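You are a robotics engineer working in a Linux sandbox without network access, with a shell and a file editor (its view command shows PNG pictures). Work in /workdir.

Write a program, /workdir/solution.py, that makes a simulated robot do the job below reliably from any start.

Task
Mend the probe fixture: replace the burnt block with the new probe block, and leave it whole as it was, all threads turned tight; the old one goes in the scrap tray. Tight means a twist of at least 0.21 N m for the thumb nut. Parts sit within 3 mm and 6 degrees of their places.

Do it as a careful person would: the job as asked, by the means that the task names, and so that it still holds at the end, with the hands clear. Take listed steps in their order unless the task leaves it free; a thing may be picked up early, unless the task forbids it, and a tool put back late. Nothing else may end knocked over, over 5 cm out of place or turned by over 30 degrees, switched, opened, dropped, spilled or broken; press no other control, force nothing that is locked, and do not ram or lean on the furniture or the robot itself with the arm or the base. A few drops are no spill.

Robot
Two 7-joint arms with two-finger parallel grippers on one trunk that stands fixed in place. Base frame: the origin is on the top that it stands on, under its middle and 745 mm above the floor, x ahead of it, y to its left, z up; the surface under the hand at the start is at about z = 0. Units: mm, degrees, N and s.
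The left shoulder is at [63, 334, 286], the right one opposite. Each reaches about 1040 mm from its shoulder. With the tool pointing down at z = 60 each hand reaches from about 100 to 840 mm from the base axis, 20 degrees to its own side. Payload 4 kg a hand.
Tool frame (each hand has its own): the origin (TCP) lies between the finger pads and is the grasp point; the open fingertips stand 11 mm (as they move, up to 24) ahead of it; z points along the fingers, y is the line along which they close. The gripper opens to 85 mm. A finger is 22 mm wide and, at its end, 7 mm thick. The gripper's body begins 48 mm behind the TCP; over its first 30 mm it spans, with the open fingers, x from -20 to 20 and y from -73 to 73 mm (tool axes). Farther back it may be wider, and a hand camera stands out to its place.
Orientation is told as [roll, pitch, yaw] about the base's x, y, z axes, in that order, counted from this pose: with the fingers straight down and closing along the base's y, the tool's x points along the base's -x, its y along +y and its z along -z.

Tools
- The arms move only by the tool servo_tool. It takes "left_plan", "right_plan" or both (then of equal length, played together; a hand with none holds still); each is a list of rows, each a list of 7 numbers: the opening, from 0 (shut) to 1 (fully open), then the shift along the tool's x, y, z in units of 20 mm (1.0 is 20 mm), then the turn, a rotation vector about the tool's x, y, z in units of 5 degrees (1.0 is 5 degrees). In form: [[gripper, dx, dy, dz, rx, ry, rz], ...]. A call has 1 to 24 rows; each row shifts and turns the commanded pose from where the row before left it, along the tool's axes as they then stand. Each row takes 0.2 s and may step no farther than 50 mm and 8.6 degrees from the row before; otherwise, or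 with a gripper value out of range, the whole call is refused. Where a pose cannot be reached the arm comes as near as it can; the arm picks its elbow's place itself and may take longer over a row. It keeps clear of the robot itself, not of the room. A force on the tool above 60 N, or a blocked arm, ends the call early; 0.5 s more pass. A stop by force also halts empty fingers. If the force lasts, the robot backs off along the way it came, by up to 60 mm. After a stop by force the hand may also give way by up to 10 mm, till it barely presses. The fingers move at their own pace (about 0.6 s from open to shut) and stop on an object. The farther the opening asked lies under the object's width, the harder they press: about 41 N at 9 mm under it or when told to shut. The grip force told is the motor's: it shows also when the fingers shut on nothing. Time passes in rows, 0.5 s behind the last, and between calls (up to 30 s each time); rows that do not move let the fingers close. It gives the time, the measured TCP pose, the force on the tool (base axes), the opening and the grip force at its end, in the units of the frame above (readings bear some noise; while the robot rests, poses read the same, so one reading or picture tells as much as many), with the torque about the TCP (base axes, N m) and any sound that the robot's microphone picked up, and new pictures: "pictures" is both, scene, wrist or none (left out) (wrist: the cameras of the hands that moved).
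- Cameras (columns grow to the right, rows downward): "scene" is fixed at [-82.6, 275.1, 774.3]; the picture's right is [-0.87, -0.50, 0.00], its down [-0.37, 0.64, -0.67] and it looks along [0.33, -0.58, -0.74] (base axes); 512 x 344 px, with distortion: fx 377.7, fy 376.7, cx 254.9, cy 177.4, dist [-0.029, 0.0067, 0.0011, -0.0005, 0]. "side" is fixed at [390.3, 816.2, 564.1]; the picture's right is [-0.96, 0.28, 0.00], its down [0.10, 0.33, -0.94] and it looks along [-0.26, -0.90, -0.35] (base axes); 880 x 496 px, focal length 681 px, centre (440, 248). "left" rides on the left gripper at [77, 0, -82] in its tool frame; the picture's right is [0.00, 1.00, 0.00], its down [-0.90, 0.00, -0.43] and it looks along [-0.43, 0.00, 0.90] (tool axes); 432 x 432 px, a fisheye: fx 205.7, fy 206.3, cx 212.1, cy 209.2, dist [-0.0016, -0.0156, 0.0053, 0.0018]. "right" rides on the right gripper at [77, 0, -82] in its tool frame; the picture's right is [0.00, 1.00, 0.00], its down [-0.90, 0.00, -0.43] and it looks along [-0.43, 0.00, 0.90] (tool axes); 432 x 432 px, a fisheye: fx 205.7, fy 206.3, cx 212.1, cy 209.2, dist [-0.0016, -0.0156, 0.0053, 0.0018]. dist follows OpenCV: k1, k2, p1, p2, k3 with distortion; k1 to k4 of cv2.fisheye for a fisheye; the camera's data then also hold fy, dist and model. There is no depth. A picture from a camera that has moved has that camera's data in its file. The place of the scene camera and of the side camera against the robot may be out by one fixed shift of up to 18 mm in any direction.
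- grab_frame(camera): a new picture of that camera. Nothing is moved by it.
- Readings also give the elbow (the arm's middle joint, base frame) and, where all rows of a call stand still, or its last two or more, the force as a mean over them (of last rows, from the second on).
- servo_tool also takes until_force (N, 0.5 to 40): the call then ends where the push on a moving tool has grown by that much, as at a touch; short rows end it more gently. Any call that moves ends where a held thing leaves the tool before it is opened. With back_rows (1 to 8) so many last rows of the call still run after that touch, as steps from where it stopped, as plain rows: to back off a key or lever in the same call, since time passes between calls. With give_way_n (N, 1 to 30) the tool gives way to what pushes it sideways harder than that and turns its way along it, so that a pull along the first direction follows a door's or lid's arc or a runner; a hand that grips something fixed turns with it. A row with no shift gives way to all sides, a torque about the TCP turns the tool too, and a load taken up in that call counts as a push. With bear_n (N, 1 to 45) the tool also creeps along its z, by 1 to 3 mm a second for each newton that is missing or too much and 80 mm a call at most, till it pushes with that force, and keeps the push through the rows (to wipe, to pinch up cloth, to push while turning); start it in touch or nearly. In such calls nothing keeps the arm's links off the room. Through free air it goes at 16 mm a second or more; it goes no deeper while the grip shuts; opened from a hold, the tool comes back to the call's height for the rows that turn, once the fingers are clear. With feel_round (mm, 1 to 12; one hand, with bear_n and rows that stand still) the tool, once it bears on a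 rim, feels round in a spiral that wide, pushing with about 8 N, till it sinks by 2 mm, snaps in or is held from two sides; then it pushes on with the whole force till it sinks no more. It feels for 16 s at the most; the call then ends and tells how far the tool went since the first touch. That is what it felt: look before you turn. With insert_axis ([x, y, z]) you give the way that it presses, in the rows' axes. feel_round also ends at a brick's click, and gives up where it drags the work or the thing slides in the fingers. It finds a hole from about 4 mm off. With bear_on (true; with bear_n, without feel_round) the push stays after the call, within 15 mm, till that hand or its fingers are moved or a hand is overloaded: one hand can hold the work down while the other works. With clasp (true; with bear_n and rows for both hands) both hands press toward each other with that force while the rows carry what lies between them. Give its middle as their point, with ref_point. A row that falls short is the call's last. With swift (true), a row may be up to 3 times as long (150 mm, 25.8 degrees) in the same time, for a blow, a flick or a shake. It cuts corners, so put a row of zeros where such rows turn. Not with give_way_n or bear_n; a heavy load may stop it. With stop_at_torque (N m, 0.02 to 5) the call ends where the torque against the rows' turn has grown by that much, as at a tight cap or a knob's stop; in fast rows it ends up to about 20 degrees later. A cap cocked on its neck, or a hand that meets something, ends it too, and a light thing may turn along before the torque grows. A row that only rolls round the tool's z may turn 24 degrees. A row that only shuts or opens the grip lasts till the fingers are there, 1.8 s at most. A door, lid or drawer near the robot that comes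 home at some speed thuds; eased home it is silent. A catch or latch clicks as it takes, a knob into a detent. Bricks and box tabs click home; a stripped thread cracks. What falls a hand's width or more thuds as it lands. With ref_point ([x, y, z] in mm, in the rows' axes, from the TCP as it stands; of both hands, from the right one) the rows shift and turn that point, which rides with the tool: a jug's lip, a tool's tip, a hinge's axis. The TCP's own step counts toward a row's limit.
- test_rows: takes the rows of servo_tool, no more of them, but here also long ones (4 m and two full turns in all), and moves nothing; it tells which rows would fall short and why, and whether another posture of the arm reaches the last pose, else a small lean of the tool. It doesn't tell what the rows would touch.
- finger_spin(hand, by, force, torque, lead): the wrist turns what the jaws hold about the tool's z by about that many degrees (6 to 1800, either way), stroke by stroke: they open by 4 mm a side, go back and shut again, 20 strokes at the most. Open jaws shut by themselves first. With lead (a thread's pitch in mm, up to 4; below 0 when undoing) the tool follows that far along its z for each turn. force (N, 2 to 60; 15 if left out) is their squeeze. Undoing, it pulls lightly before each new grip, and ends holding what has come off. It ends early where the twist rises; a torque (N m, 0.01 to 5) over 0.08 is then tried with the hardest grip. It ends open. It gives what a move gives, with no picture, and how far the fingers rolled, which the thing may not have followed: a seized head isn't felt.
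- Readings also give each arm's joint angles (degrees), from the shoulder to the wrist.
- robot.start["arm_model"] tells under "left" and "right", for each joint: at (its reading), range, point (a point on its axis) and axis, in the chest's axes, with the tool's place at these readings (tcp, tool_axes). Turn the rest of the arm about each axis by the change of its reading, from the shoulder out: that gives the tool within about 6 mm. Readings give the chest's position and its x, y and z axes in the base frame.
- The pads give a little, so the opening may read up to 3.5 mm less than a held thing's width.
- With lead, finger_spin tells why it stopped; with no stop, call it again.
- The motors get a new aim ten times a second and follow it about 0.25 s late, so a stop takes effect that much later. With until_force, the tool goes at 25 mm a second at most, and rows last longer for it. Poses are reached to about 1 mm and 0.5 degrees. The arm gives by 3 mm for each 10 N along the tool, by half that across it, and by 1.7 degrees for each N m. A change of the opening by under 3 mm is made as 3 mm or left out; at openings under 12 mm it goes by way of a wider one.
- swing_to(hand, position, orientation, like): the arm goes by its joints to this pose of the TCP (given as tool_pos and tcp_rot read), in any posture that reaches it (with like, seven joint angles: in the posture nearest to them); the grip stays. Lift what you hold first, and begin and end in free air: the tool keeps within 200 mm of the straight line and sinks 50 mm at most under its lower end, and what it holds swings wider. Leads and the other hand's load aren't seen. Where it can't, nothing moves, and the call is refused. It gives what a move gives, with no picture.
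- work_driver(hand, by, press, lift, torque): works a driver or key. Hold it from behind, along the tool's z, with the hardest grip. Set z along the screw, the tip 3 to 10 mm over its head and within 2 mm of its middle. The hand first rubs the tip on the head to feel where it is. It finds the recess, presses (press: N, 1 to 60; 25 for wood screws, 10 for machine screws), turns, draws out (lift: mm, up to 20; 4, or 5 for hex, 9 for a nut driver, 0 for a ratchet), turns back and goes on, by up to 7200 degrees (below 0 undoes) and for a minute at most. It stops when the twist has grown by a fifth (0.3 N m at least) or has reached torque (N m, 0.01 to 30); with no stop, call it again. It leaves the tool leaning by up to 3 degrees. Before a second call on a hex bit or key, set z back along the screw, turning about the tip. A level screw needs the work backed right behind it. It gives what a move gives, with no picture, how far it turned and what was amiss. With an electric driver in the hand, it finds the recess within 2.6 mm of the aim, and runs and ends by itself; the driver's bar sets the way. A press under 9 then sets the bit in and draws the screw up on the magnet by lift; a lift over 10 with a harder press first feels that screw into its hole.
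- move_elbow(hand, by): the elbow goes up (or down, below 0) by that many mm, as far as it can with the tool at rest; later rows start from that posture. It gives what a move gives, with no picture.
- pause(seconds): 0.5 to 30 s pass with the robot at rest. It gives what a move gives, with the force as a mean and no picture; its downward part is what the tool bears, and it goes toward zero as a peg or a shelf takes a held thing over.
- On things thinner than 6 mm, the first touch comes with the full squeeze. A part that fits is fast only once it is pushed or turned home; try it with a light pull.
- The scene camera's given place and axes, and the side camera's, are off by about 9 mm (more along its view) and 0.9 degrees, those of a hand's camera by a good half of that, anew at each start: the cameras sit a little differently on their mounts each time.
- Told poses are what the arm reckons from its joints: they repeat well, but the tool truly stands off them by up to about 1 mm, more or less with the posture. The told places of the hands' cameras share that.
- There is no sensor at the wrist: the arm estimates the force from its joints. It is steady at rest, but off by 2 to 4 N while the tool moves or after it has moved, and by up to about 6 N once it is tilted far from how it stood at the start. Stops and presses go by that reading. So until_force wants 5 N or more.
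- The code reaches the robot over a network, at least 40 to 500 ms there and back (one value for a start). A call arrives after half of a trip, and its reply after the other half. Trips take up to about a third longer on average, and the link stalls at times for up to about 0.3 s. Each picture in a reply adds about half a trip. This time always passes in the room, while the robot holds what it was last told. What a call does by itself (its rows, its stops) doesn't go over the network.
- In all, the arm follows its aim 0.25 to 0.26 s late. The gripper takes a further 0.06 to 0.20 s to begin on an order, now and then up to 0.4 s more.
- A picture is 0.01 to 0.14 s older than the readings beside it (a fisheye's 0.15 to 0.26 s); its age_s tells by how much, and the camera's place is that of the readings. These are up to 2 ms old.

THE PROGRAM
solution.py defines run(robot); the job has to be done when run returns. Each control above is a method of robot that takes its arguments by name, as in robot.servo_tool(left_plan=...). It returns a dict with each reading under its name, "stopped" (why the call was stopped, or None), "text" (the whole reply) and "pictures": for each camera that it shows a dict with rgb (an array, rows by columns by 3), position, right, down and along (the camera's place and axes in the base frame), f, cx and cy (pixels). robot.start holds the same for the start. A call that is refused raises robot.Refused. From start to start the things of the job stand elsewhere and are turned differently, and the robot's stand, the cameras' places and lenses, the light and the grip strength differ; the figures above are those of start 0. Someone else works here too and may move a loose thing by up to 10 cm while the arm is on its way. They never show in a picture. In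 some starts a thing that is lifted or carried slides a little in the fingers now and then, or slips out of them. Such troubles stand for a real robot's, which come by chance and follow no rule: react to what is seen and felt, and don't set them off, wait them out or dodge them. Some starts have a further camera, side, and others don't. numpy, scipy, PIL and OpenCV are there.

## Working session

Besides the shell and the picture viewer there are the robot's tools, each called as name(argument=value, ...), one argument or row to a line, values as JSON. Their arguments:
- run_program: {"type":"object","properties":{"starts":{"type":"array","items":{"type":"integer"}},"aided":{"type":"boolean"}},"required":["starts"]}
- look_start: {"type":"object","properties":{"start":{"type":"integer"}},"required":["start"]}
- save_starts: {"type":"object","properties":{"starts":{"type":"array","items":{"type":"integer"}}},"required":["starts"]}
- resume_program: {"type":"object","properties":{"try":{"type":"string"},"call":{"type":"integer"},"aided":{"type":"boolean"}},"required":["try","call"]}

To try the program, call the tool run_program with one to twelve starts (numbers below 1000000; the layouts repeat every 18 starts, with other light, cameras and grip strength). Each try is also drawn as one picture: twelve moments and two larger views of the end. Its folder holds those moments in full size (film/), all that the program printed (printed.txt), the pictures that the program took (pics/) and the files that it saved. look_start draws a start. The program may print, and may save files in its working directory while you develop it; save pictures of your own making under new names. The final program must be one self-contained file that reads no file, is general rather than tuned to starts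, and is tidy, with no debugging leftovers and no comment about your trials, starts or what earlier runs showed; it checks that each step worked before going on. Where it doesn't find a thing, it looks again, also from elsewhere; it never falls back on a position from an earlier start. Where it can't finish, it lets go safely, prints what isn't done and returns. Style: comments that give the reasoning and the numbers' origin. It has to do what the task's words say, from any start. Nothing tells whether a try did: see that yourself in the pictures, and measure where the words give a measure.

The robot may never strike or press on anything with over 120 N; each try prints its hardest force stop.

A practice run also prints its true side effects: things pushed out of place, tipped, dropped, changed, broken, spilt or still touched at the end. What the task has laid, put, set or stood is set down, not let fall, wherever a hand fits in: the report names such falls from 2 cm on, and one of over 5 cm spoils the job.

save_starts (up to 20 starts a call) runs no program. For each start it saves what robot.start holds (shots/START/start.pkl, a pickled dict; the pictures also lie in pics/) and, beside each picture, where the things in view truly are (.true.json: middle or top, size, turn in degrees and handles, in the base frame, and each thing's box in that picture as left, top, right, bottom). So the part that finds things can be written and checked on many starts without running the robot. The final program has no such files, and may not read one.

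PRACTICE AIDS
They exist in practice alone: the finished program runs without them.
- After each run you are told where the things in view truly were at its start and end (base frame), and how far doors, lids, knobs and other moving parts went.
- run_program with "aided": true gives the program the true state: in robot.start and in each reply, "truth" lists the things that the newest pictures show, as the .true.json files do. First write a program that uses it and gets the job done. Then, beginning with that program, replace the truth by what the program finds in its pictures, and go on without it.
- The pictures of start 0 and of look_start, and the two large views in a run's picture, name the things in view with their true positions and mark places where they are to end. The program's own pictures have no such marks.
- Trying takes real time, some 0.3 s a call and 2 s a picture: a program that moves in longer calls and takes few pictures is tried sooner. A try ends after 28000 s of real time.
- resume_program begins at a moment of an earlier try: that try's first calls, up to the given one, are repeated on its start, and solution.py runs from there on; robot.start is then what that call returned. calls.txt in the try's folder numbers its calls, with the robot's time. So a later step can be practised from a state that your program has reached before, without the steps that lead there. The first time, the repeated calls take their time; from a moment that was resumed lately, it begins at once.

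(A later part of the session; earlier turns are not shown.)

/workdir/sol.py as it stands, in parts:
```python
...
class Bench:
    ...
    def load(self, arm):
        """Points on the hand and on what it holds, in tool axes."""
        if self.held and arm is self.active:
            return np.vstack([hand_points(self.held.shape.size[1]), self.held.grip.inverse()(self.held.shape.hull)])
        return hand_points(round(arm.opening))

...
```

```bash
cd /workdir && cat src/p7_job.py
```

```text
# ---------------------------------------------------------------------------------------------
# The job.

TIP_GAP = 2.2    # the fingertips stay this far above what a part lies on; the arm is true to 1 mm
SPARE = 22.0     # the fingers open so much wider than a part
TOUCH = 6.0      # N; the force reading is off by up to 4
SNUG, TIGHT = 0.35, 0.42  # N m; the torque reading is off by up to 0.15, so 0.21 is surely reached


class Job(Bench):

    # -- Planning

    def grips(self, thing):
        """(cost, tool pose in the thing's frame). Leaning and gripping off the middle extend the reach."""
        shape = thing.shape
        tip = fingertip(shape.size[1] - shape.disc)  # a nut is 1 mm less across its flats
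        leans, shifts = ((0,), (0,)) if shape.disc else ((0, 10, -10, 20, -20, 30, -30, -40), (0, 15, -15, 30, -30))
        for spin, lean, shift in itertools.product(shape.symmetry, leans, shifts):
            sin, cos = np.sin(np.radians(lean)), np.cos(np.radians(lean))
            tool = hand_down(shift + 0.7 * tip * sin, 0, TIP_GAP + tip * cos + 11 * abs(sin), 0, lean)
            yield abs(lean) / 12 + abs(shift) / 12, flat(0, 0, 0, spin) @ tool

    def targets(self, thing):
        """(cost, pose) of the ways in which a thing may lie in its home."""
        if thing.home == "tray":  # a block has 19 to spare at each end and 34 at each side
            return [(abs(x) / 20 + abs(y) / 20, self.tray.pose @ flat(x, y, TRAY_FLOOR, spin))
                    for x in (0, 10, -10) for y in (0, 12, -12) for spin in (0, 180)]
        # The plate goes back the way round that it was, if that can be done.
        return [(4.0 * bool(spin and thing is self.plate), self.seat(thing).spun(spin)) for spin in thing.shape.symmetry]

    def maps(self, thing):
        """Height maps to check the hand against where it holds the thing, by the thing's place."""
        around = self.room.heights(self.bodies(but=thing))
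        return {"mat": around, "tray": around, "fixture": self.room.heights(self.bodies(but=thing, fixture=False))}

    def effort(self, arm, thing, tool, heights):
        """The arm's strain in a pose, infinite if the hand can't stand and open there."""
        strain = arm.strain(tool)
        points = hand_points(thing.shape.size[1] + SPARE)
        return strain if strain < np.inf and self.room.clears(heights, points, [tool]) else np.inf

    def able(self, thing, place):
        """The arms that may take a thing from a place to its home; only one is calibrated for the studs."""
        arms = [self.worker] if "fixture" in (place, thing.home) else self.arms
        return [arm for arm in arms if arm not in thing.unfit]

    def ways_home(self, arm, thing, pose, place, maps, limit):
        """The cheapest (cost, grip, target) by which an arm takes a thing from a pose straight home."""
        grips = [(cost + arm.strain(pose @ grip), grip) for cost, grip in self.grips(thing)]
        ways = [(first + last + arm.strain(target @ grip), grip, target)
                for first, grip in grips if first < np.inf for last, target in self.targets(thing)]
        ways = (way for way in sorted(ways, key=lambda way: way[0]) if way[0] < np.inf
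                and self.effort(arm, thing, pose @ way[1], maps[place]) < np.inf
                and self.effort(arm, thing, way[2] @ way[1], maps[thing.home]) < np.inf)
        return list(itertools.islice(ways, limit))

    def spots(self, thing, arms):
        """(cost, pose) of bare places within reach of these arms: near the fixture, with room around."""
        leeway = self.room.leeway(self.bodies(but=thing))
        middles = self.room.cells[::4, ::4].reshape(-1, 3)
        cost = norm(middles - self.fixture.p) / 150
        for arm in arms:
            stretch = np.abs(norm(middles[:, :2] - arm.shoulder[:2]) - 480) / 200
            cost += np.where(stretch < 1, 2 * stretch ** 4, np.inf)
        middles, cost = middles[cost < np.inf], cost[cost < np.inf]
        half, options = thing.shape.half, []
        for yaw in [0] if thing.shape.disc else range(0, 180, 15):
            axis = flat(0, 0, 0, yaw)(np.linspace(-1, 1, 7)[:, None] * [half[0] - half[1], 0, 0])
            room = self.room.read(leeway, middles[:, None] + axis).min(1) - half[1]
            total = np.where(room > 18, cost + np.maximum(50 - room, 0) / 8, np.inf)
            for _ in range(12 if thing.shape.disc else 2):
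                if len(total) and total.min() < np.inf:
                    best = np.argmin(total)
                    options.append((total[best], flat(*middles[best], yaw)))
                    total[norm(middles - middles[best]) < 40] = np.inf
        return sorted(options, key=lambda option: option[0])

    def go_over(self, arm, tool):
        """Brings the hand to a hover over a pose. False if it can't get there and then down to it."""
        hover = self.above(tool, self.load(arm), self.room.heights(self.bodies()))
        keys = self.route(arm, hover, then=[tool])
        if keys:
            arm.follow(keys)
        return bool(keys)

    # -- Picking up

    def approach(self, thing, goal):
        """Chooses arm and grip, if possible one that serves the whole way, and hovers over the thing."""
        maps, choices = self.maps(thing), []
        arms = [self.worker] if thing.place == "fixture" else self.arms
        for arm in arms:
            if goal != "mat" and arm in self.able(thing, thing.place):
                choices += [(cost + 0.5 * (arm is not self.active), arm, grip, target)
                            for cost, grip, target in self.ways_home(arm, thing, thing.pose, thing.place, maps, 12)]
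            # Setting the thing down on the way is dear, but better than a poor grip.
            efforts = sorted(((cost + self.effort(arm, thing, thing.pose @ grip, maps[thing.place]), grip)
                              for cost, grip in self.grips(thing)), key=lambda option: option[0])
            detour = (2.5 if thing.home == "fixture" else 6) + 3 * thing.detours + 2 * (arm is not self.active)
            choices += [(cost + detour, arm, grip, None) for cost, grip in efforts[:10] if cost < np.inf]
        for _, arm, grip, target in sorted(choices, key=lambda choice: choice[0]):
            self.use(arm)
            arm.opening = thing.shape.size[1] + SPARE
            if target is not None and not self.can_carry(arm, thing, grip, target):
                continue
            if self.go_over(arm, thing.pose @ grip):
                thing.direct = target is not None
                return arm, grip
        raise Trouble(f"no hand reaches the {thing.name}")

    def can_carry(self, arm, thing, grip, target):
        """Asks the robot about the whole way from here to the thing and on to its target."""
        heights = self.room.heights(self.bodies(but=thing))
        points = np.vstack([hand_points(thing.shape.size[1]), grip.inverse()(thing.shape.hull)])
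        source, goal = thing.pose @ grip, target @ grip
        hovers = [self.above(tool, points, heights) for tool in (source, goal)]
        onward = next(self.routes(arm, *hovers, points, heights), None)
        return onward is not None and self.route(arm, hovers[0], then=[source, hovers[0], *onward, goal]) is not None

    def remeasure_fixture(self, view):
        """The arm errs by up to 1 mm with its posture, so the base is measured anew from each."""
        pose, agree = fit_pose([view], BASE, self.fixture, [1, 1, 0, 0, 0, 0.5], (3, 2))
        if agree > 0.5 and view.arm is self.worker:
            self.fixture = pose
            for thing in self.things:
                if thing.place == "fixture":
                    thing.pose = pose @ Pose([thing.stud, 0, thing.pose.p[2]], turn([0, 0, thing.pose.yaw - pose.yaw]) if thing.shape.disc
                                             else turn([0, 0, 180 * round((thing.pose.yaw - pose.yaw) / 180)]))

    def remeasure(self, thing, view):
        """Measures a thing on the mat from close by. False if it isn't where it was."""
        before = thing.pose
        sight = self.spot(thing, view, before.p, 20) or self.spot(thing, view, before.p, 140)
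        if sight is None:
            thing.place = None
            return False
        self.note(thing, sight[0])
        distance, angle = before.gap(thing.pose)
        return distance < 14 and angle < 8

    def holds(self, arm, thing):
        """The pads give, so the opening reads up to 3.5 less than the thing's width."""
        return -5.5 < arm.width - thing.shape.size[1] < 3

    def pick(self, thing, goal):
        arm, grip = self.approach(thing, goal)
        view = self.look(arm)
        if thing.place == "fixture":
            self.remeasure_fixture(view)
        elif not self.remeasure(thing, view):
            print(f"The {thing.name} has been moved.")
            return
        self.room.take_in(view, self.bodies())
        tool = thing.pose @ grip
        arm.settle(tool.at_height(arm.aim.p[2]))
        if arm.feel_to(tool.p[2], 10):
            raise Trouble(f"a finger met something on the way down to the {thing.name}")
        if thing.place == "mat":
            pose, agree = fit_pose([self.look(arm)], thing.shape, thing.pose, LEVEL)
            if agree < 0.35 or norm(pose.p - thing.pose.p) > 5:
                raise Trouble(f"the {thing.name} is no longer between the fingers")
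        screwed = thing.shape is NUT and thing.place == "fixture"
        if screwed:
            self.unscrew(arm, thing)
            grip = grip.spun(arm.pose.yaw - tool.yaw)
        else:
            arm.grip(thing.shape.size[1] - 12)  # 9 under the width gives the hardest squeeze
        if not self.holds(arm, thing):
            raise Trouble(f"the fingers closed to {arm.width:.0f} mm on the {thing.name}")
        # The fingers centre the thing and square it up; only its place along them is as seen.
        along = grip.R[:, 1] * np.dot(grip.R[:, 1], thing.pose.inverse()(arm.pose.p))
        thing.grip = Pose(thing.pose.inverse()(arm.pose.p) - along, grip.R)
        source, thing.place = thing.place, "hand"
        hover = self.above(arm.aim, self.load(arm), self.room.heights(self.bodies()))
        if source == "fixture" and arm.feel_to(arm.aim.p[2] + STUD_TOP + 2 - thing.pose.p[2], 15):
            arm.feel_to(tool.p[2] + thing.pose.p[2] - SEAT[thing.shape], TOUCH)
            arm.grip(thing.shape.size[1] + SPARE)
            thing.place = source
            raise Trouble(f"the {thing.name} does not come off its stud")
        arm.follow([hover])

    # -- Threads

    def stroke_range(self, arm):
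        """How far the hand can roll on its stud, clockwise and anticlockwise of where it is.

        The span is a multiple of 30 degrees, so that the fingers meet the nut's twelve flats.
        """
        heights, points = self.room.heights(self.bodies(fixture=False)), hand_points(NUT.size[1] + 14)
        limits = []
        for way in (-1, 1):
            angles = list(itertools.takewhile(
                lambda a: abs(arm.twist(arm.aim) + a) < 140 and self.room.clears(heights, points, [arm.aim.spun(a)]),
                range(way * 10, way * 181, way * 10)))
            limits.append(next((a for a in angles[::-1] if arm.reaches([arm.aim.spun(a / 2), arm.aim.spun(a)])), 0))
        span = min((limits[1] - limits[0]) // 30 * 30, 180)
        if span < 30:
            raise Trouble("the hand has no room to turn the nut")
        low = np.clip(-arm.twist(arm.aim) - span / 2, limits[0], limits[1] - span)
        return low, low + span

    def stroke(self, arm, angle, rise, squeeze, back=True, **options):
        """Shuts on the nut and turns it, then opens and turns back. Gives why it stopped, if it did."""
        arm.opening = NUT.size[1] - squeeze
        rows = arm.still() + arm.roll(angle, rise)
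        if back:
            arm.opening = NUT.size[1] + 11
            rows += arm.still() + arm.roll(-angle)
        return arm.play(rows, **options)

    def unscrew(self, arm, nut):
        """Turns a nut off its thread and ends holding it."""
        low, high = self.stroke_range(arm)
        arm.play(arm.roll(low))
        lead = NUT_PITCH / 360
        left = max(NUT_TRAVEL - (nut.pose.p[2] - SEAT[NUT]) / lead, 0) if nut.turned_on is None else nut.turned_on
        # A turn too many does no harm, as the free nut spins on the stud's tip.
        count = int(np.ceil((left + 250) / (high - low)))
        for i in range(count):
            rise = lead * np.clip(left - i * (high - low), 0, high - low)
            stopped = self.stroke(arm, high - low, rise, 14, back=i < count - 1)
            nut.pose = nut.pose.moved(rise * UP)
            if stopped:
                raise Trouble(stopped)

    def tighten(self, arm, centre, low, high):
        """A slow stroke with the hardest grip. Gives the angle at which the torque ended it, or None."""
        arm.grip(NUT.size[1] + 11)
        now = wrap(arm.pose.yaw - centre.yaw)
        start = now + (high - now) // 30 * 30
        arm.play(arm.roll(start - now))
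        arm.settle(centre.spun(start).at_height(arm.aim.p[2]))
        arm.grip(0)
        stopped = arm.play(arm.roll(-min(60, start - low), step=3), stop_at_torque=TIGHT)
        if stopped and "torque" not in stopped:
            raise Trouble(stopped)
        return wrap(centre.yaw + start - arm.pose.yaw) if stopped else None

    def screw_on(self, arm, nut):
        """Turns the nut, which is held on its stud's tip, down and tight."""
        centre = hand_down(*arm.aim.p, arm.aim.yaw)
        arm.follow([centre])
        low, high = self.stroke_range(arm)
        arm.play(arm.roll(high))  # turning backward first lets it drop into the thread's start
        nut.pose, nut.place = self.seat(nut).moved(NUT_TRAVEL * NUT_PITCH / 360 * UP), "fixture"
        lowest = SEAT[NUT] + TIP_GAP + fingertip(NUT.size[1] - 1)
        turned = 0
        while turned < 1.5 * NUT_TRAVEL:
            sink = np.clip(arm.aim.p[2] - lowest, 0, (high - low) * NUT_PITCH / 360 + (turned < 300))
            stopped = self.stroke(arm, low - high, -sink, 7, stop_at_torque=SNUG)
            if stopped and "torque" not in stopped:
                raise Trouble(stopped)
            turned += wrap(centre.yaw + high - arm.pose.yaw + 90) - 90 if False else (high - low if not stopped else (centre.yaw + high - arm.pose.yaw + 20) % 360 - 20)
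            if stopped or turned > NUT_TRAVEL + 300:
                # Twice, since one stop may be the reading's noise.
                tries = [self.tighten(arm, centre, low, high) for _ in range(2)]
                print("turned", turned, tries)
                arm.grip(NUT.size[1] + 11)
                if None not in tries and tries[1] < 25:
                    break
                arm.follow(arm.arc(arm.aim, centre.spun(high).at_height(arm.aim.p[2]), False))
        else:
            raise Trouble("the nut turns and turns without coming tight")
        if turned < NUT_TRAVEL - 450:
            raise Trouble(f"the nut jammed after {turned:.0f} degrees")
        nut.pose = self.seat(nut)

    # -- Putting down

    def measure_grip(self, arm, thing):
        """Measures how the thing sits in the fingers, where it may have slid. Gives the picture."""
        view = arm.look()
        if not self.holds(arm, thing):
            raise Trouble(f"the {thing.name} has slipped out")
        expected = view.tool @ thing.grip.inverse()
        spread = [4, 1, 1.5, 0, 0, 0] if thing.shape.disc else [6, 1.5, 3, 1, 5, 1.5]
        pose, agree = fit_pose([view], thing.shape, expected, spread)
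        print("grip", thing.name, np.round((expected.inverse() @ pose).p, 1), np.round(turn_of((expected.inverse() @ pose).R), 1), round(agree, 2))
        if agree > 0.5:
            thing.grip = pose.inverse() @ view.tool
        view.clear &= ~view.cover((view.tool @ thing.grip.inverse())(thing.shape.hull), 4)
        return view

    def underside(self, arm, thing):
        return (arm.pose @ thing.grip.inverse()).p[2]

    def let_go(self, arm, thing, place):
        thing.pose, thing.place = arm.pose @ thing.grip.inverse(), place
        thing.pose = flat(*thing.pose.p[:2], {"mat": 0, "tray": TRAY_FLOOR}.get(place, thing.pose.p[2]), thing.pose.yaw)
        arm.grip(thing.shape.size[1] + SPARE)

    def rise(self, arm):
        arm.follow([self.above(arm.aim, self.load(arm), self.room.heights(self.bodies()))])

    def lower_onto(self, arm, thing, target):
        """Lowers the held thing till it touches. Gives how far above the target that was."""
        tool = target @ thing.grip
        arm.settle(tool.at_height(arm.aim.p[2]))
        arm.feel_to(tool.p[2] - 4, TOUCH)
        return self.underside(arm, thing) - target.p[2]

    def set_aside(self, arm, thing):
        """Sets the held thing on bare mat, where an arm can take it home from."""
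        maps = self.maps(thing)
        takers = self.able(thing, "mat")
        if not takers:
            thing.unfit.clear()
            takers = self.able(thing, "mat")
        options = []
        for taker in takers:
            for cost, spot in self.spots(thing, {arm, taker})[:12]:
                onward = self.ways_home(taker, thing, spot, "mat", maps, 1)
                for spin in thing.shape.symmetry if onward else ():
                    tool = spot.spun(spin) @ thing.grip
                    total = cost + onward[0][0] + self.effort(arm, thing, tool, maps["mat"]) + abs(arm.twist(tool) - arm.twist(arm.aim)) / 200
                    options.append((total, spot.spun(spin)))
        options = [spot for cost, spot in sorted(options, key=lambda option: option[0]) if cost < np.inf]
        spot = next((spot for spot in options[:15] if self.go_over(arm, spot @ thing.grip)), None)
        if spot is None:
            raise Trouble(f"there is no room to set the {thing.name} down")
        self.measure_grip(arm, thing)
        if self.lower_onto(arm, thing, spot) > 4:
            raise Trouble(f"something lies where the {thing.name} was to go")
        self.let_go(arm, thing, "mat")
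        thing.detours += 1
        self.rise(arm)
        self.remeasure(thing, self.look(arm))

    def put_home(self, arm, thing):
        heights = self.maps(thing)[thing.home]
        options = sorted(((cost + self.effort(arm, thing, target @ thing.grip, heights)
                           + abs(arm.twist(target @ thing.grip) - arm.twist(arm.aim)) / 400, i)
                          for i, (cost, target) in enumerate(self.targets(thing))))
        index = next((i for cost, i in options[:8] if cost < np.inf
                      and self.go_over(arm, self.targets(thing)[i][1] @ thing.grip)), None)
        if index is None:
            thing.direct = False
            return
        view = self.measure_grip(arm, thing)
        if thing.home == "tray":
            if not self.remeasure(self.tray, view):
                print("The scrap tray has been moved.")
                return
            if self.lower_onto(arm, thing, self.targets(thing)[index][1]) > 6:
                raise Trouble("the burnt block did not get down to the tray's floor")
            self.let_go(arm, thing, "tray")
            self.rise(arm)
            return
        self.remeasure_fixture(view)
        target = self.targets(thing)[index][1]
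        if thing.shape is NUT:
            target = target.moved(NUT_TRAVEL * NUT_PITCH / 360 * UP)
        short = self.lower_onto(arm, thing, target)
        print("short", round(short, 1))
        if short > 2.5:  # it stands on a stud's tip or on the shoulder under it
            arm.play(arm.still(2), bear_n=8, feel_round=4)
            short = self.underside(arm, thing) - target.p[2]
            print("felt", round(short, 1))
        if short > 2.5:
            raise Trouble(f"the {thing.name} does not go down on its stud")
        if thing.shape is NUT:
            self.screw_on(arm, thing)
        else:
            self.let_go(arm, thing, "fixture")
            thing.pose = target
        self.rise(arm)
        self.look(arm)

    # -- The whole

    def back_off(self, thing):
        """After a trouble: takes stock of what the hand holds, and lifts it clear."""
        arm = self.active
        if thing.place == "hand" and not self.holds(arm, thing):
            thing.pose, thing.place = arm.pose @ thing.grip.inverse(), None
        if thing.place != "hand":
            arm.grip(thing.shape.size[1] + SPARE)
        self.rise(arm)

    def bring(self, thing, goal):
        """Gets a thing to the mat or its home, whatever befalls it on the way."""
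        for _ in range(16):
            if thing.place == goal:
                print(f"The {thing.name} is {'in' if goal == 'tray' else 'on'} the {goal}.")
                return
            try:
                if goal == "tray" and self.tray.place is None:
                    self.search(self.tray)
                elif thing.place is None:
                    self.search(thing)
                elif thing.place != "hand":
                    self.pick(thing, goal)
                elif thing.direct:
                    self.put_home(self.active, thing)
                else:
                    self.set_aside(self.active, thing)
            except Trouble as trouble:
                print(f"Trouble with the {thing.name}: {trouble}.")
                self.back_off(thing)
        raise Trouble(f"the {thing.name} could not be brought to the {goal}")

    def mend(self):
        self.survey()
        for thing in (*self.nuts, self.plate):
            self.bring(thing, "mat")
        for thing in (self.burnt, self.fresh, self.plate, *self.nuts):
            self.bring(thing, thing.home)
        self.retire(self.active)


def run(robot):
    job = Job(robot)
    try:
        job.mend()
        print("The fixture is mended.")
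    except Trouble as trouble:
        print(f"Not finished: {trouble}.")
```

```bash
cd /workdir && cat spy.py lg.sh build.sh solution.py; ls runs; cat kin.py | head -80
```

```text
import sys, time, pickle, builtins, traceback, numpy as np
class Spy:
    def __init__(s,robot):
        s.r=robot; s.start=robot.start; s.Refused=robot.Refused; s.f=open('log.txt','w'); s.n=0; s.t=0; s.truth={}
    def log(s,*a): s.f.write(' '.join(map(str,a))+'\n'); s.f.flush()
    def __getattr__(s,name):
        def call(**kw):
            s.n+=1; fr=[f.name for f in traceback.extract_stack()[:-1] if f.filename.endswith('sol.py') and not f.name.startswith('<') and f.name not in('__call__','run','mend','bring','play')]
            try: r=getattr(s.r,name)(**kw)
            except s.Refused as e: s.log(s.n,name,'REFUSED',e); raise
            h='left' if 'left_plan' in kw or 'left' in (kw.get('camera'),kw.get('hand')) else 'right'
            o={k:v for k,v in kw.items() if not k.endswith('plan') and k not in('camera','hand','position','orientation','like')}
            if name=='test_rows':
                if 'every row' not in r['text']: s.log(s.n,'/'.join(fr),'TEST',r['text'][:130].replace('\n',' '))
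            else:
                s.t=r.get('time',s.t)
                tr=''
                if 'truth' in r:
                    for t in r['truth']:
                        if 'centre' in t and name=='grab_frame' and t['name'][:5] in('thumb','guide','probe','burnt','scrap'):
                            tr+=f" {t['name'].split()[0]}{t['centre']}{t['yaw']:.0f}/{t['tilt']}".replace(', ',',').replace('.0,',',').replace('.0]',']')
                snd=[f'{k}={v}' for k,v in r.items() if 'sound' in k or 'heard' in k]
                s.log(s.n,s.t,'/'.join(fr),h[0],len(kw.get(h+'_plan',[])),o or '',r.get(h+'_tool_pos'),r.get(h+'_tcp_rot'),'F',r.get(h+'_wrist_force'),'Tz',r.get(h+'_ft_torque',[0,0,0])[2],'w',r.get(h+'_grip_width'),'STOP '+r['stopped'] if r['stopped'] else '',*snd,tr)
                if name=='grab_frame': pickle.dump((r['pictures'][h],{k:v for k,v in r.items() if k not in('pictures','text')}),open(f'v{s.n:03d}.pkl','wb'))
            return r
        return call
def dev(robot,quiet=True,body=None):
    sys.path.insert(0,'/workdir'); import sol
    spy=Spy(robot); t0=time.time(); notes=[]
    def pr(*a):
        m=' '.join(map(str,a)); spy.log('##',m)
        if not quiet or m.startswith(('Trouble','Not','The fixture')) or 'moved' in m: notes.append(f'[{spy.n}] '+m[:150])
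    sol.print=pr
    J=[]; init=sol.Job.__init__
    def i2(self,r): init(self,r); J.append(self)
    sol.Job.__init__=i2
    try: (body or sol.run)(spy)
    except Exception: spy.log(traceback.format_exc()); notes.append(traceback.format_exc()[-500:])
    j=J[0]; pickle.dump({a.name:a.mount for a in j.arms},open('mount.pkl','wb'))
    builtins.print('\n'.join(notes[:3]+notes[3:][-4:] if quiet else notes)); builtins.print('sim',spy.t,'real',round(time.time()-t0))
#!/bin/bash
# lg.sh run_start from to [width]
awk -v a=$2 -v b=$3 '{ if ($1+0>0) n=$1+0; if (n>=a && n<=b) print }' /workdir/runs/$1/log.txt | sed 's/, /,/g; s/stopped in row//; s/(left hand)//; s/(right hand)//; s/; the commanded pose[a-zA-Z ,'"'"']*//; s/the force on the tool changed by as much as was asked/force/; s/hand would fall short//' | cut -c1-${4:-200}
#!/bin/bash
cd /workdir; cat src/p*.py > sol.py
import sys; sys.path.insert(0,'/workdir')
import spy
def run(robot): spy.dev(robot)
002_start0
003_start0
004_start0
005_start0
006_start0
007_start0
008_start0
009_start0
010_start0
011_start0
012_start0
012_start1
012_start11
012_start14
012_start2
012_start3
012_start4
012_start5
012_start6
012_start7
012_start8
012_start9
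013_start0
013_start4
013_start9
import numpy as np, cv2
from scipy.spatial.transform import Rotation as Rot
from devlib import rpy2R,R2rpy
def rot(a,t):
    K=np.array([[0,-a[2],a[1]],[a[2],0,-a[0]],[-a[1],a[0],0]])
    return np.eye(3)+np.sin(t)*K+(1-np.cos(t))*K@K
class Arm:
    def __init__(s,start,h):
        m=start['arm_model'][h]; c=np.array(start['chest position']); 
        s.at=np.array(m['at']); s.lim=np.array(m['range']); s.P=np.array(m['point'])+c
        s.A=np.array(m['axis']); s.A/=np.linalg.norm(s.A,axis=1)[:,None]
        s.tcp=np.array(m['tcp'])+c; s.R=np.array(m['tool_axes']).T
    def fk(s,q):
        R=np.eye(3); t=np.zeros(3); P=[];A=[];Rs=[]
        for i in range(7):
            P.append(R@s.P[i]+t); A.append(R@s.A[i])
            Ri=rot(s.A[i],np.radians(q[i]-s.at[i])); t=t+R@(s.P[i]-Ri@s.P[i]); R=R@Ri
        return R@s.tcp+t,R@s.R,np.array(P),np.array(A)
    def ik(s,p,R,q,fix=None,n=100):
        q=np.array(q,float)
        for _ in range(n):
            t,Rt,P,A=s.fk(q)
            e=np.r_[p-t,300*Rot.from_matrix(R@Rt.T).as_rotvec()]
            if np.linalg.norm(e)<.05: return q
            J=np.r_[np.cross(A,t-P).T,300*A.T]
            if fix is not None: J[:,fix]=0
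            dq=np.degrees(J.T@np.linalg.solve(J@J.T+100*np.eye(6),e))
            q=np.clip(q+dq*min(1,20/np.abs(dq).max()),s.lim[:,0],s.lim[:,1])
        return None
def project(c,X):
    X=np.asarray(X,float); M=np.array([c['right'],c['down'],c['along']]); Y=(X-c['position'])@M.T
    x,y,z=Y[...,0],Y[...,1],Y[...,2]; fy=c.get('fy',c['f'])
    if c.get('model')=='fisheye':
        r=np.hypot(x,y)+1e-9; th=np.arctan2(r,z); k=c['dist']; t2=th*th
        d=th*(1+t2*(k[0]+t2*(k[1]+t2*(k[2]+t2*k[3]))))/r
        return np.stack([c['cx']+c['f']*x*d,c['cy']+fy*y*d],-1)
    x=x/z;y=y/z
    if 'dist' in c:
        k1,k2,p1,p2,k3=c['dist']; r2=x*x+y*y; g=1+r2*(k1+r2*(k2+r2*k3))
        x,y=x*g+2*p1*x*y+p2*(r2+2*x*x),y*g+p1*(r2+2*y*y)+2*p2*x*y
    return np.stack([c['cx']+c['f']*x,c['cy']+fy*y],-1)
def ortho(c,z,x0,x1,y0,y1,res):
    # rows: x decreasing downward ; columns: y decreasing to the right
    xs=np.arange(x1,x0,-res); ys=np.arange(y1,y0,-res)
    X,Y=np.meshgrid(xs,ys,indexing='ij'); uv=project(c,np.stack([X,Y,X*0+z],-1)).astype(np.float32)
    return cv2.remap(c['rgb'],uv[...,0],uv[...,1],cv2.INTER_CUBIC)
def loadpic(path):
    import json
    from PIL import Image
    c=json.load(open(path.replace('.png','.json'))); c['rgb']=np.array(Image.open(path).convert('RGB'))
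    for k in('position','right','down','along'): c[k]=np.array(c[k])
    return c
```

```bash
cd /workdir && ./lg.sh 013_start0 0 400 170 | head -90; ls runs/013_start0
```

```text
1 5.7 survey/follow l 24  [304.1,273.1,369.6] [0.1,0.0,165.1] F [0.8,-1.5,0.1] Tz 0.16 w 85.2  
2 6.8 survey/follow l 3  [290.4,299.8,368.9] [0.2,0.0,-179.9] F [0.7,-1.8,1.4] Tz -0.08 w 85.2  
3 6.8 survey/look l 0  None None F None Tz 0 w None   probe[124,-62,15]-50/0 guide[177,-265,45]-90/0 thumb[177,-203,58]-90/0 thumb[177,-327,58]-90/0 burnt[177,-265,39]-90
4 12.3 survey/follow r 24  [307.0,-321.1,366.8] [0.0,0.4,157.8] F [1.2,-0.3,-0.2] Tz 0.03 w 85.2  
5 13.7 survey/follow r 4  [290.1,-299.7,368.7] [-0.1,-0.2,-180.0] F [1.3,-0.1,0.1] Tz 0.03 w 85.2  
6 13.7 survey/look r 0  None None F None Tz 0 w None   probe[124,-62,15]-50/0 guide[177,-265,45]-90/0 thumb[177,-203,58]-90/0 thumb[177,-327,58]-90/0 burnt[177,-265,39]-9
8 15.4 survey/use/retire/follow r 2  [290.0,-299.9,369.6] [-0.1,-0.2,179.9] F [1.2,0.3,-0.2] Tz -0.05 w 85.2  
9 18.4 survey/use/park r 0  [156.1,-528.0,484.2] [-0.1,0.0,139.4] F [1.2,0.3,0.1] Tz -0.09 w 85.2  
11 22.6 survey/look_from/follow l 17  [207.0,-270.6,308.7] [-0.1,-0.2,103.5] F [-0.3,-2.3,-1.1] Tz 0.0 w 85.2  
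12 22.6 survey/look_from/look/look l 0  None None F None Tz 0 w None   probe[124,-62,15]-50/0 guide[177,-265,45]-90/0 thumb[177,-203,58]-90/0 thumb[177,-327,58]-90/0 burn
13 survey/look_from/route/reaches TEST left : row 2,3 (row 2: the arm would meet the other arm; short by 3.0 mm and 3.0 degrees; no clear posture r
14 survey/look_from/route/reaches TEST left : row 2,3 (row 2: the arm would meet the other arm; short by 3.0 mm and 3.0 degrees; no clear posture r
15 survey/look_from/route/reaches TEST left : row 3,4 (row 3: the arm would meet the other arm; short by 25.0 mm and 31.0 degrees; no clear posture
16 survey/look_from/route/reaches TEST left : row 3,4 (row 3: the arm would meet the other arm; short by 25.0 mm and 31.0 degrees; no clear posture
17 survey/look_from/route/reaches TEST left : row 2 (row 2: the arm would meet the other arm; short by 35.0 mm and 28.0 degrees; no clear posture re
18 survey/look_from/route/reaches TEST left : row 2 (row 2: the arm would meet the other arm; short by 35.0 mm and 28.0 degrees; no clear posture re
19 survey/look_from/route/reaches TEST left : row 2,3 (row 2: the arm would meet the other arm; short by 24.0 mm and 23.0 degrees; no clear posture
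20 survey/look_from/route/reaches TEST left : row 2,3 (row 2: the arm would meet the other arm; short by 24.0 mm and 23.0 degrees; no clear posture
21 survey/look_from/route/reaches TEST left : row 2 (row 2: the arm would meet the other arm; short by 14.0 mm and 8.0 degrees; no clear posture rea
22 survey/look_from/route/reaches TEST left : row 2 (row 2: the arm would meet the other arm; short by 14.0 mm and 8.0 degrees; no clear posture rea
23 survey/look_from/route/reaches TEST left : row 2,3 (row 2: the arm would meet the other arm; short by 9.0 mm and 6.0 degrees; no clear posture r
24 survey/look_from/route/reaches TEST left : row 2,3 (row 2: the arm would meet the other arm; short by 9.0 mm and 6.0 degrees; no clear posture r
25 survey/look_from/route/reaches TEST left : row 1 (row 1: the arm would meet the other arm; short by 5.0 mm and 1.0 degrees; no clear posture reac
26 survey/look_from/route/reaches TEST left : row 1 (row 1: the arm would meet the other arm; short by 5.0 mm and 1.0 degrees; no clear posture reac
27 survey/look_from/route/reaches TEST left : row 2 (row 2: the arm would meet the other arm; short by 20.0 mm and 0.0 degrees; no clear posture rea
28 survey/look_from/route/reaches TEST left : row 2 (row 2: the arm would meet the other arm; short by 20.0 mm and 0.0 degrees; no clear posture rea
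30 27.3 survey/look_from/follow l 5  [177.9,-270.7,149.0] [0.1,0.0,90.6] F [0.4,-0.7,-0.8] Tz 0.07 w 85.2  
31 27.3 survey/look_from/look/look l 0  None None F None Tz 0 w None   probe[124,-62,15]-50/0 guide[177,-265,45]-90/0 thumb[177,-203,58]-90/0 thumb[177,-327,58]-90/0 burn
32 survey/look_from/route/reaches TEST left : row 2 (row 2: the arm would meet the robot's body; short by 0.0 mm and 16.0 degrees; another posture o
33 survey/look_from/route/reaches TEST left : row 2 (row 2: the arm would meet the robot's body; short by 0.0 mm and 16.0 degrees; another posture o
35 30.9 survey/look_from/follow l 13  [177.8,-270.1,150.2] [0.0,0.1,140.6] F [0.4,-1.4,-0.3] Tz -0.08 w 85.2  
36 30.9 survey/look_from/look/look l 0  None None F None Tz 0 w None   probe[124,-62,15]-50/0 guide[177,-265,45]-90/0 thumb[177,-203,58]-90/0 thumb[177,-327,58]-90/0 burn
38 34.0 survey/look_from/follow l 11  [177.9,-271.2,169.9] [0.1,0.0,-144.2] F [-0.3,0.0,0.0] Tz -0.06 w 85.2  
39 34.0 survey/look_from/look/look l 0  None None F None Tz 0 w None   probe[124,-62,15]-50/0 guide[177,-265,45]-90/0 thumb[177,-203,58]-90/0 thumb[177,-327,58]-90/0 burn
## Trouble with the thumb nut: no hand reaches the thumb nut.
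40 37.8 back_off/grip l 2  [177.9,-271.1,169.7] [0.0,0.0,-144.3] F [-0.2,0.1,0.2] Tz -0.07 w 52.4  
41 38.8 back_off/rise/follow l 2  [178.0,-270.7,194.9] [0.1,0.0,-144.3] F [-1.7,-1.0,-0.2] Tz -0.12 w 52.4  
## Trouble with the thumb nut: no hand reaches the thumb nut.
42 39.9 back_off/grip l 2  [177.9,-270.6,194.5] [0.0,0.0,-144.3] F [-1.6,-0.9,-0.1] Tz -0.11 w 52.4  
43 40.9 back_off/rise/follow l 2  [177.8,-270.9,220.0] [0.1,0.0,-144.3] F [-0.3,-1.1,-1.4] Tz -0.06 w 52.4  
## Trouble with the thumb nut: no hand reaches the thumb nut.
44 42.0 back_off/grip l 2  [177.7,-270.8,219.7] [0.0,0.0,-144.3] F [-0.2,-1.2,-1.3] Tz -0.05 w 52.4  
45 43.0 back_off/rise/follow l 2  [177.2,-270.5,244.6] [0.0,0.0,-144.3] F [-0.1,1.1,0.2] Tz 0.04 w 52.4  
## Trouble with the thumb nut: no hand reaches the thumb nut.
46 44.0 back_off/grip l 2  [177.2,-270.6,244.5] [0.0,0.0,-144.3] F [-0.2,0.9,0.4] Tz 0.04 w 52.4  
47 45.1 back_off/rise/follow l 2  [177.3,-270.9,269.7] [0.0,0.0,-144.3] F [0.4,-1.2,1.0] Tz 0.13 w 52.4  
## Trouble with the thumb nut: no hand reaches the thumb nut.
48 46.1 back_off/grip l 2  [177.3,-270.9,269.6] [0.0,0.0,-144.3] F [0.5,-1.3,0.7] Tz 0.12 w 52.4  
49 47.1 back_off/rise/follow l 2  [176.9,-270.8,294.7] [0.0,0.0,-144.3] F [1.1,-0.2,0.4] Tz -0.04 w 52.4  
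## Trouble with the thumb nut: no hand reaches the thumb nut.
50 48.2 back_off/grip l 2  [176.9,-270.8,294.6] [0.0,0.0,-144.3] F [0.8,-0.6,0.6] Tz -0.04 w 52.4  
51 49.2 back_off/rise/follow l 2  [177.7,-270.3,320.0] [0.1,0.0,-144.3] F [2.9,-0.3,-0.1] Tz 0.0 w 52.4  
## Trouble with the thumb nut: no hand reaches the thumb nut.
52 50.2 back_off/grip l 2  [177.6,-270.3,319.6] [0.0,0.0,-144.3] F [2.8,-0.4,-0.1] Tz 0.0 w 52.4  
53 51.3 back_off/rise/follow l 2  [177.7,-270.9,344.5] [0.0,0.0,-144.3] F [-0.6,-0.8,-1.1] Tz -0.02 w 52.4  
## Trouble with the thumb nut: no hand reaches the thumb nut.
54 52.3 back_off/grip l 2  [177.6,-270.9,344.4] [0.0,0.0,-144.3] F [-0.6,-0.7,-0.9] Tz -0.02 w 52.4  
55 53.4 back_off/rise/follow l 2  [177.4,-271.4,369.3] [0.1,0.0,-144.3] F [2.0,-1.2,0.4] Tz 0.01 w 52.4  
## Trouble with the thumb nut: no hand reaches the thumb nut.
56 54.4 back_off/grip l 2  [177.4,-271.3,369.1] [0.0,0.0,-144.3] F [1.7,-1.3,0.3] Tz 0.01 w 52.4  
57 55.3 back_off/rise/follow l 2  [177.3,-270.3,380.7] [0.0,0.0,-144.3] F [-0.4,0.8,-0.6] Tz 0.05 w 52.4  
## Not finished: the arm fell short.
calls.txt
film
film.png
log.txt
mount.pkl
pics
printed.txt
solution.py
v003.pkl
v006.pkl
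v012.pkl
v031.pkl
v036.pkl
v039.pkl
```

View /workdir/start0/pics/000_scene.png

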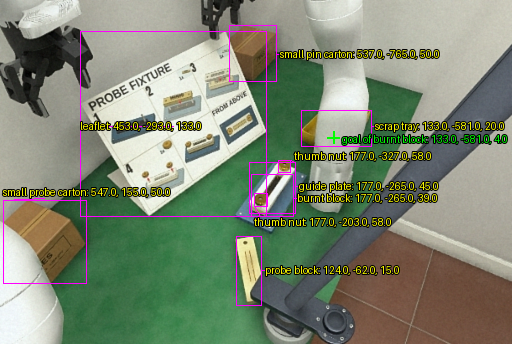

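```bash
cd /workdir && cat tv.py | head -60; cat devlib.py | head -40; python - <<'E'
import pickle
p,r=pickle.load(open('runs/013_start0/v036.pkl','rb'))
print(p.keys()); print({k:(v if k!='truth' else len(v)) for k,v in r.items()}); print(p['age_s'] if 'age_s' in p else None)
s=pickle.load(open('shots/0/start.pkl','rb')); print(s.keys())
E
```

```text
import sys,glob,pickle,time; sys.path.insert(0,'/workdir')
from sol import *
from devlib import rpy2R
from PIL import Image
class FA:
    def __init__(s,n): s.name=n; s.mount=np.zeros(6)
def load12(s):
    arms={h:FA(h) for h in('left','right')}; V=[]; T={}
    st=pickle.load(open(f'shots/{s}/start.pkl','rb'))
    for i in range(9):
        c,last=pickle.load(open(f'runs/012_start{s}/p{i:03d}.pkl','rb'))
        for t in last['truth']:
            if 'centre' in t: T[t['name']]=t
        h=min(arms,key=lambda h:norm(np.array(last[h+'_tool_pos'])-c['position'])); a=arms[h]
        a.pose=Pose(last[h+'_tool_pos'],rpy2R(last[h+'_tcp_rot'])); a.width=last[h+'_grip_width']
        V.append(View(c,a))
    return V,T,arms
def tp(t,z=0): return flat(*t['centre'][:2],z,t['yaw'])
def err(p,t): return np.round([*(p.p-t.p)[:2],wrap(p.yaw-t.yaw,180)],2).tolist()
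def draw(v,items,sc=2,edges=True):
    im=np.clip(v.rgb*100,0,255).astype(np.uint8); im[~v.clear]//=2; im=cv2.resize(im,None,fx=sc,fy=sc,interpolation=cv2.INTER_CUBIC)
    for sh,p in items:
        for u in v.project(p(sh.points)): cv2.circle(im,tuple(((u+.5)*sc-.5).round().astype(int).tolist()),0,(255,0,255),-1)
        if edges:
            for u in find_edges(v,sh,p,2)[1]: cv2.circle(im,tuple(((u+.5)*sc-.5).round().astype(int).tolist()),1,(255,0,0),-1)
    return im
if __name__=='__main__':
  for s in [0,1,2,3,4,5,6,7,8,9,11,14]:
    V,T,arms=load12(s); F=tp(T['guide plate']); t0=time.time()
    out=[]
    for sh,n in((BASE,'guide plate'),(BLOCK,'probe block'),(TRAY,'scrap tray')):
        r=match(V[3],sh,0,(250,0),650,count=2); out.append(f"{r[0][0]:.2f}/{r[1][0]:.2f} {norm(r[0][1].p[:2]-T[n]['centre'][:2]) if n in T else -1:.0f}")
    t1=time.time()
    f0=match(V[3],BASE,0,(250,0),650)[0][1]
    f,ag=calibrate(V[3:8],f0); a=V[3].arm
    B=tp(T['probe block']); b,q=fit_pose([V[8]],BLOCK,match(V[8],BLOCK,0,B.p,50)[0][1],[5,5,0,0,0,5])
    print(s,out,'| fix',err(f,F),round(ag,2),np.round(a.mount,1),'blk',err(b,B),round(q,2),'t %.1f %.1f'%(t1-t0,time.time()-t1))
import numpy as np, pickle, time
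from scipy.spatial.transform import Rotation as Rot
R0=np.diag([-1.,1.,-1.])
def rpy2R(r): return Rot.from_euler('xyz',r,degrees=True).as_matrix()@R0
def R2rpy(R): return Rot.from_matrix(R@R0).as_euler('xyz',degrees=True)
class Dev:
    def __init__(s,robot):
        s.r=robot; s.last=robot.start; s.grip={'left':1.,'right':1.}; s.n=0
    def pose(s,h): return np.array(s.last[h+'_tool_pos'],float), rpy2R(s.last[h+'_tcp_rot'])
    def rows(s,h,p1,R1,step=40,ang=7,g=None,start=None):
        p,R=start or s.pose(h); g=s.grip[h] if g is None else g
        p1=np.array(p1,float)
        rv=Rot.from_matrix(R.T@R1).as_rotvec()
        n=max(1,int(np.ceil(max(np.linalg.norm(p1-p)/step,np.degrees(np.linalg.norm(rv))/ang))))
        out=[]; Rc=R
        for i in range(n):
            d=Rc.T@((p1-p)/n)
            out.append([g,*(d/20),*(np.degrees(rv/n)/5)])
            Rc=Rc@Rot.from_rotvec(rv/n).as_matrix()
        return [[float(x) for x in r] for r in out]
    def show(s,h,tag=''):
        l=s.last
        print(tag,h,'t',l['time'],l[h+'_tool_pos'],l[h+'_tcp_rot'],'F',l[h+'_wrist_force'],'T',l[h+'_ft_torque'],'w',l[h+'_grip_width'],l[h+'_grasp_force'],'q',l[h+'_joint angles'],'el',l[h+'_elbow'],'stop',l['stopped'])
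    def go(s,h,p1,rpy=None,g=None,step=40,ang=7,**kw):
        R1=s.pose(h)[1] if rpy is None else (rpy2R(rpy) if np.ndim(rpy)==1 else rpy)
        if g is not None: s.grip[h]=g
        rows=s.rows(h,p1,R1,step,ang)
        for i in range(0,len(rows),24):
            s.last=s.r.servo_tool(**{h+'_plan':rows[i:i+24]},**kw)
            if s.last['stopped']: break
        s.show(h,'go')
        return s.last
    def setgrip(s,h,g,n=4):
        s.grip[h]=g
        s.last=s.r.servo_tool(**{h+'_plan':[[g,0,0,0,0,0,0]]*n}); s.show(h,'grip'); return s.last
    def pic(s,c,name=None):
        r=s.r.grab_frame(camera=c); p=r['pictures'][c]
        name=name or f'p{s.n:03d}'; s.n+=1
        pickle.dump((p,{k:v for k,v in s.last.items() if k!='pictures'}),open(name+'.pkl','wb'))
        return p
dict_keys(['position', 'right', 'down', 'along', 'f', 'cx', 'cy', 'fy', 'dist', 'model', 'age_s', 'rgb'])
{'stopped': None, 'taken': '', 'truth': 8}
0.201
dict_keys(['stopped', 'text', 'time', 'left_tool_pos', 'left_tcp_rot', 'left_wrist_force', 'left_ft_torque', 'left_grip_width', 'left_grasp_force', 'left_joint angles', 'left_elbow', 'right_tool_pos', 'right_tcp_rot', 'right_wrist_force', 'right_ft_torque', 'right_grip_width', 'right_grasp_force', 'right_joint angles', 'right_elbow', 'chest position', 'chest axes', 'pictures', 'arm_model'])
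```

```bash
cd /workdir && grep -n "screw_on\|turned\|short\|felt" runs/013_start4/log.txt | sed 's/, /,/g; s/put_home\/screw_on\///; s/stopped in row//; s/(left hand)//; s/(right hand)//; s/; the commanded pose[a-zA-Z ,'"'"']*//' | cut -c1-165 | sed -n '1,8p;18,52p'
```

```text
130:## short 24.9
132:## felt -0.5
149:## short 0.1
167:## short -2.0
168:179 356.1 follow r 2  [178.2,73.6,82.4] [0.0,0.3,-119.9] F [1.5,-0.8,-0.1] Tz 0.16 w 30.1  
169:182 358.4 put_home/screw_on r 5  [178.3,72.5,82.7] [0.1,-0.4,-16.0] F [-0.4,-3.9,0.9] Tz -0.13 w 28.8  
170:183 364.1 stroke r 18 {'stop_at_torque': 0.35} [179.5,73.9,81.4] [0.5,0.1,-15.8] F [0.3,-1.7,-0.8] Tz 0.01 w 41.2  
171:184 370.6 stroke r 18 {'stop_at_torque': 0.35} [178.5,73.5,78.9] [0.2,-0.2,-15.8] F [0.3,-0.9,-0.2] Tz 0.02 w 41.2  
181:194 439.5 stroke r 18 {'stop_at_torque': 0.35} [178.4,73.6,75.4] [0.1,0.0,-15.7] F [0.8,0.5,-1.0] Tz 0.19 w 41.2  
182:195 446.6 stroke r 18 {'stop_at_torque': 0.35} [178.8,73.3,75.2] [0.1,-0.2,-15.7] F [-0.2,-0.1,-0.4] Tz 0.07 w 41.6  
183:196 448.5 stroke r 18 {'stop_at_torque': 0.35} [177.6,72.5,73.8] [-0.2,-0.1,-49.0] F [-3.1,0.6,-0.3] Tz -0.06 w 29.5 STOP  3 : the torque grew by the amount aske
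184:197 450.4 tighten/grip r 2  [178.3,73.3,75.1] [-0.2,-0.1,-48.9] F [0.1,0.2,-0.4] Tz -0.05 w 40.3  
185:198 451.5 tighten r 2  [178.7,72.7,74.2] [0.0,-0.1,-18.7] F [1.3,-0.5,-0.1] Tz -0.11 w 40.3  
186:199 452.4 tighten/settle/follow r 2  [179.1,73.9,75.1] [0.0,-0.1,-18.9] F [1.2,-1.7,2.3] Tz -0.11 w 40.3  
187:200 453.4 tighten/settle/follow r 2  [178.7,73.8,74.5] [0.1,-0.1,-18.9] F [1.3,-1.1,3.2] Tz -0.08 w 40.9  
188:201 454.6 tighten/settle/follow r 2  [178.6,73.0,72.2] [-0.2,0.0,-18.9] F [1.3,-1.1,0.2] Tz 0.0 w 40.3  
189:202 455.8 tighten/grip r 2  [178.0,72.2,73.6] [-0.2,0.0,-18.8] F [0.4,-4.3,3.5] Tz -0.03 w 29.5  
190:203 459.0 tighten r 20 {'stop_at_torque': 0.42} [177.0,72.7,73.5] [0.0,-0.1,-36.4] F [-0.4,0.7,-0.1] Tz -0.27 w 29.5 STOP  8 : the torque grew by the amount aske
191:204 460.2 tighten/grip r 2  [177.0,72.7,73.4] [-0.1,-0.1,-35.9] F [-1.1,0.7,-0.2] Tz 0.0 w 40.9  
192:205 460.9 tighten r 1  [177.0,72.7,73.4] [-0.1,-0.1,-35.9] F [-1.0,0.7,-0.2] Tz 0.0 w 40.3  
193:206 461.9 tighten/settle/follow r 2  [178.8,73.4,73.4] [0.0,-0.1,-35.4] F [-0.9,1.1,0.1] Tz 0.09 w 40.3  
194:207 462.9 tighten/settle/follow r 2  [178.1,73.9,73.7] [0.0,-0.1,-35.9] F [-0.3,0.5,0.3] Tz 0.13 w 40.3  
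195:208 463.9 tighten/settle/follow r 2  [179.0,73.1,73.6] [0.0,0.4,-35.9] F [-0.7,-0.1,0.7] Tz 0.07 w 40.3  
196:209 465.4 tighten/grip r 2  [178.1,72.2,73.7] [-0.2,0.4,-35.9] F [-2.5,-3.9,2.9] Tz 0.14 w 30.1  
197:210 469.4 tighten r 20 {'stop_at_torque': 0.42} [177.5,72.6,73.7] [-0.2,0.0,-64.7] F [-1.3,-0.5,-0.8] Tz 0.02 w 29.2 STOP  11 : the torque grew by the amount ask
198:## turned 2373.281386584124 [np.float64(17.49965093290905),np.float64(28.799825466986192)]
199:211 470.7 grip r 2  [177.5,72.6,73.7] [-0.2,0.1,-64.7] F [-0.6,0.7,-0.9] Tz 0.07 w 40.9  
200:212 472.9 follow r 8  [178.3,73.5,73.5] [-0.1,0.2,-15.8] F [0.6,-1.8,0.1] Tz 0.02 w 40.9  
201:213 474.4 stroke r 18 {'stop_at_torque': 0.35} [177.7,72.5,73.5] [0.1,0.0,-43.1] F [0.1,0.2,0.7] Tz -0.01 w 29.5 STOP  4 : the torque grew by the amount asked
202:214 476.0 tighten/grip r 2  [177.6,72.5,73.4] [-0.2,0.0,-43.0] F [-0.2,1.2,0.8] Tz 0.12 w 40.9  
203:215 476.8 tighten r 1  [177.7,72.5,73.5] [-0.1,0.0,-43.0] F [-0.1,1.3,0.8] Tz 0.11 w 40.9  
204:216 477.8 tighten/settle/follow r 2  [178.2,73.2,73.4] [-0.2,0.0,-43.0] F [-0.6,0.7,-0.1] Tz 0.14 w 40.9  
205:217 479.2 tighten/grip r 2  [177.7,72.2,73.7] [-0.2,0.1,-42.8] F [-2.7,-2.6,2.5] Tz 0.13 w 29.5  
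206:218 484.9 tighten r 20 {'stop_at_torque': 0.42} [177.8,74.0,73.7] [-0.2,0.0,-102.7] F [-3.1,-1.4,3.9] Tz 0.15 w 29.2  
207:219 486.1 tighten/grip r 2  [177.8,74.0,73.7] [-0.2,0.0,-102.7] F [-1.3,-0.8,-0.7] Tz 0.14 w 40.9  
208:220 487.5 tighten r 3  [178.7,73.5,73.5] [-0.3,0.1,-42.5] F [-0.6,0.0,0.2] Tz 0.04 w 40.9  
209:221 488.5 tighten/settle/follow r 2  [178.5,73.2,73.5] [-0.3,0.0,-42.7] F [-0.5,0.2,-0.1] Tz 0.03 w 40.9  
210:222 489.7 tighten/grip r 2  [177.7,72.4,73.7] [-0.4,0.0,-42.7] F [-2.5,-2.7,1.3] Tz -0.08 w 29.2  
211:223 491.1 tighten r 20 {'stop_at_torque': 0.42} [177.5,72.5,73.7] [-0.3,0.0,-48.5] F [0.1,-2.4,-0.2] Tz -0.16 w 29.2 STOP  3 : the torque grew by the amount aske
212:## turned 2400.662424101157 [None,np.float64(5.800000000000011)]
213:224 492.3 grip r 2  [177.5,72.5,73.6] [-0.3,0.0,-48.5] F [1.2,-1.8,-0.2] Tz -0.02 w 41.2  
214:225 494.1 follow r 6  [179.6,74.5,75.2] [0.5,0.2,-15.6] F [1.7,-1.1,3.7] Tz 0.13 w 41.2  
215:226 498.2 stroke r 18 {'stop_at_torque': 0.35} [179.7,74.0,73.8] [0.2,0.0,-147.3] F [1.3,0.4,-0.2] Tz -0.06 w 29.5 STOP  8 : the torque grew by the amount asked
```

```bash
cd /workdir && cat > solution.py <<'E'
import numpy as np
def run(robot):
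    def st(tag,r):
        g=robot.grab_frame(camera='right')
        n=[t for t in g.get('truth',[]) if t['name'].startswith('thumb') and 'centre' in t and t['centre'][1]<100 and t['centre'][0]>150]
        print(tag,r['time'],r['right_tool_pos'],r['right_tcp_rot'][2],'Tz',r['right_ft_torque'][2],'w',r['right_grip_width'],r['stopped'],[(t['centre'],t['yaw']) for t in n])
        return g
    g=st('s',robot.start)
    print([t for t in g['truth'] if t['name'].startswith('thumb')][:2], [t['name'] for t in g['truth']])
    for i,tq in enumerate((0.3,0.3,0.3,0.4,0.4)):
        r=robot.finger_spin(hand='right',by=180,force=15,torque=tq,lead=1.25)
        st(tq,r)
        if i in(0,1): print([l for l in r['text'].split('\n') if 'left_' not in l and 'right_' not in l and 'chest' not in l])
E
head -3 runs/013_start4/calls.txt; sed -n '194,197p' runs/013_start4/calls.txt | cut -c1-150
```

```text
1 5.7 s servo_tool
2 6.9 s servo_tool
3 7.0 s grab_frame
194 439.5 s servo_tool
195 446.6 s servo_tool
196 448.5 s servo_tool
197 450.4 s servo_tool
```

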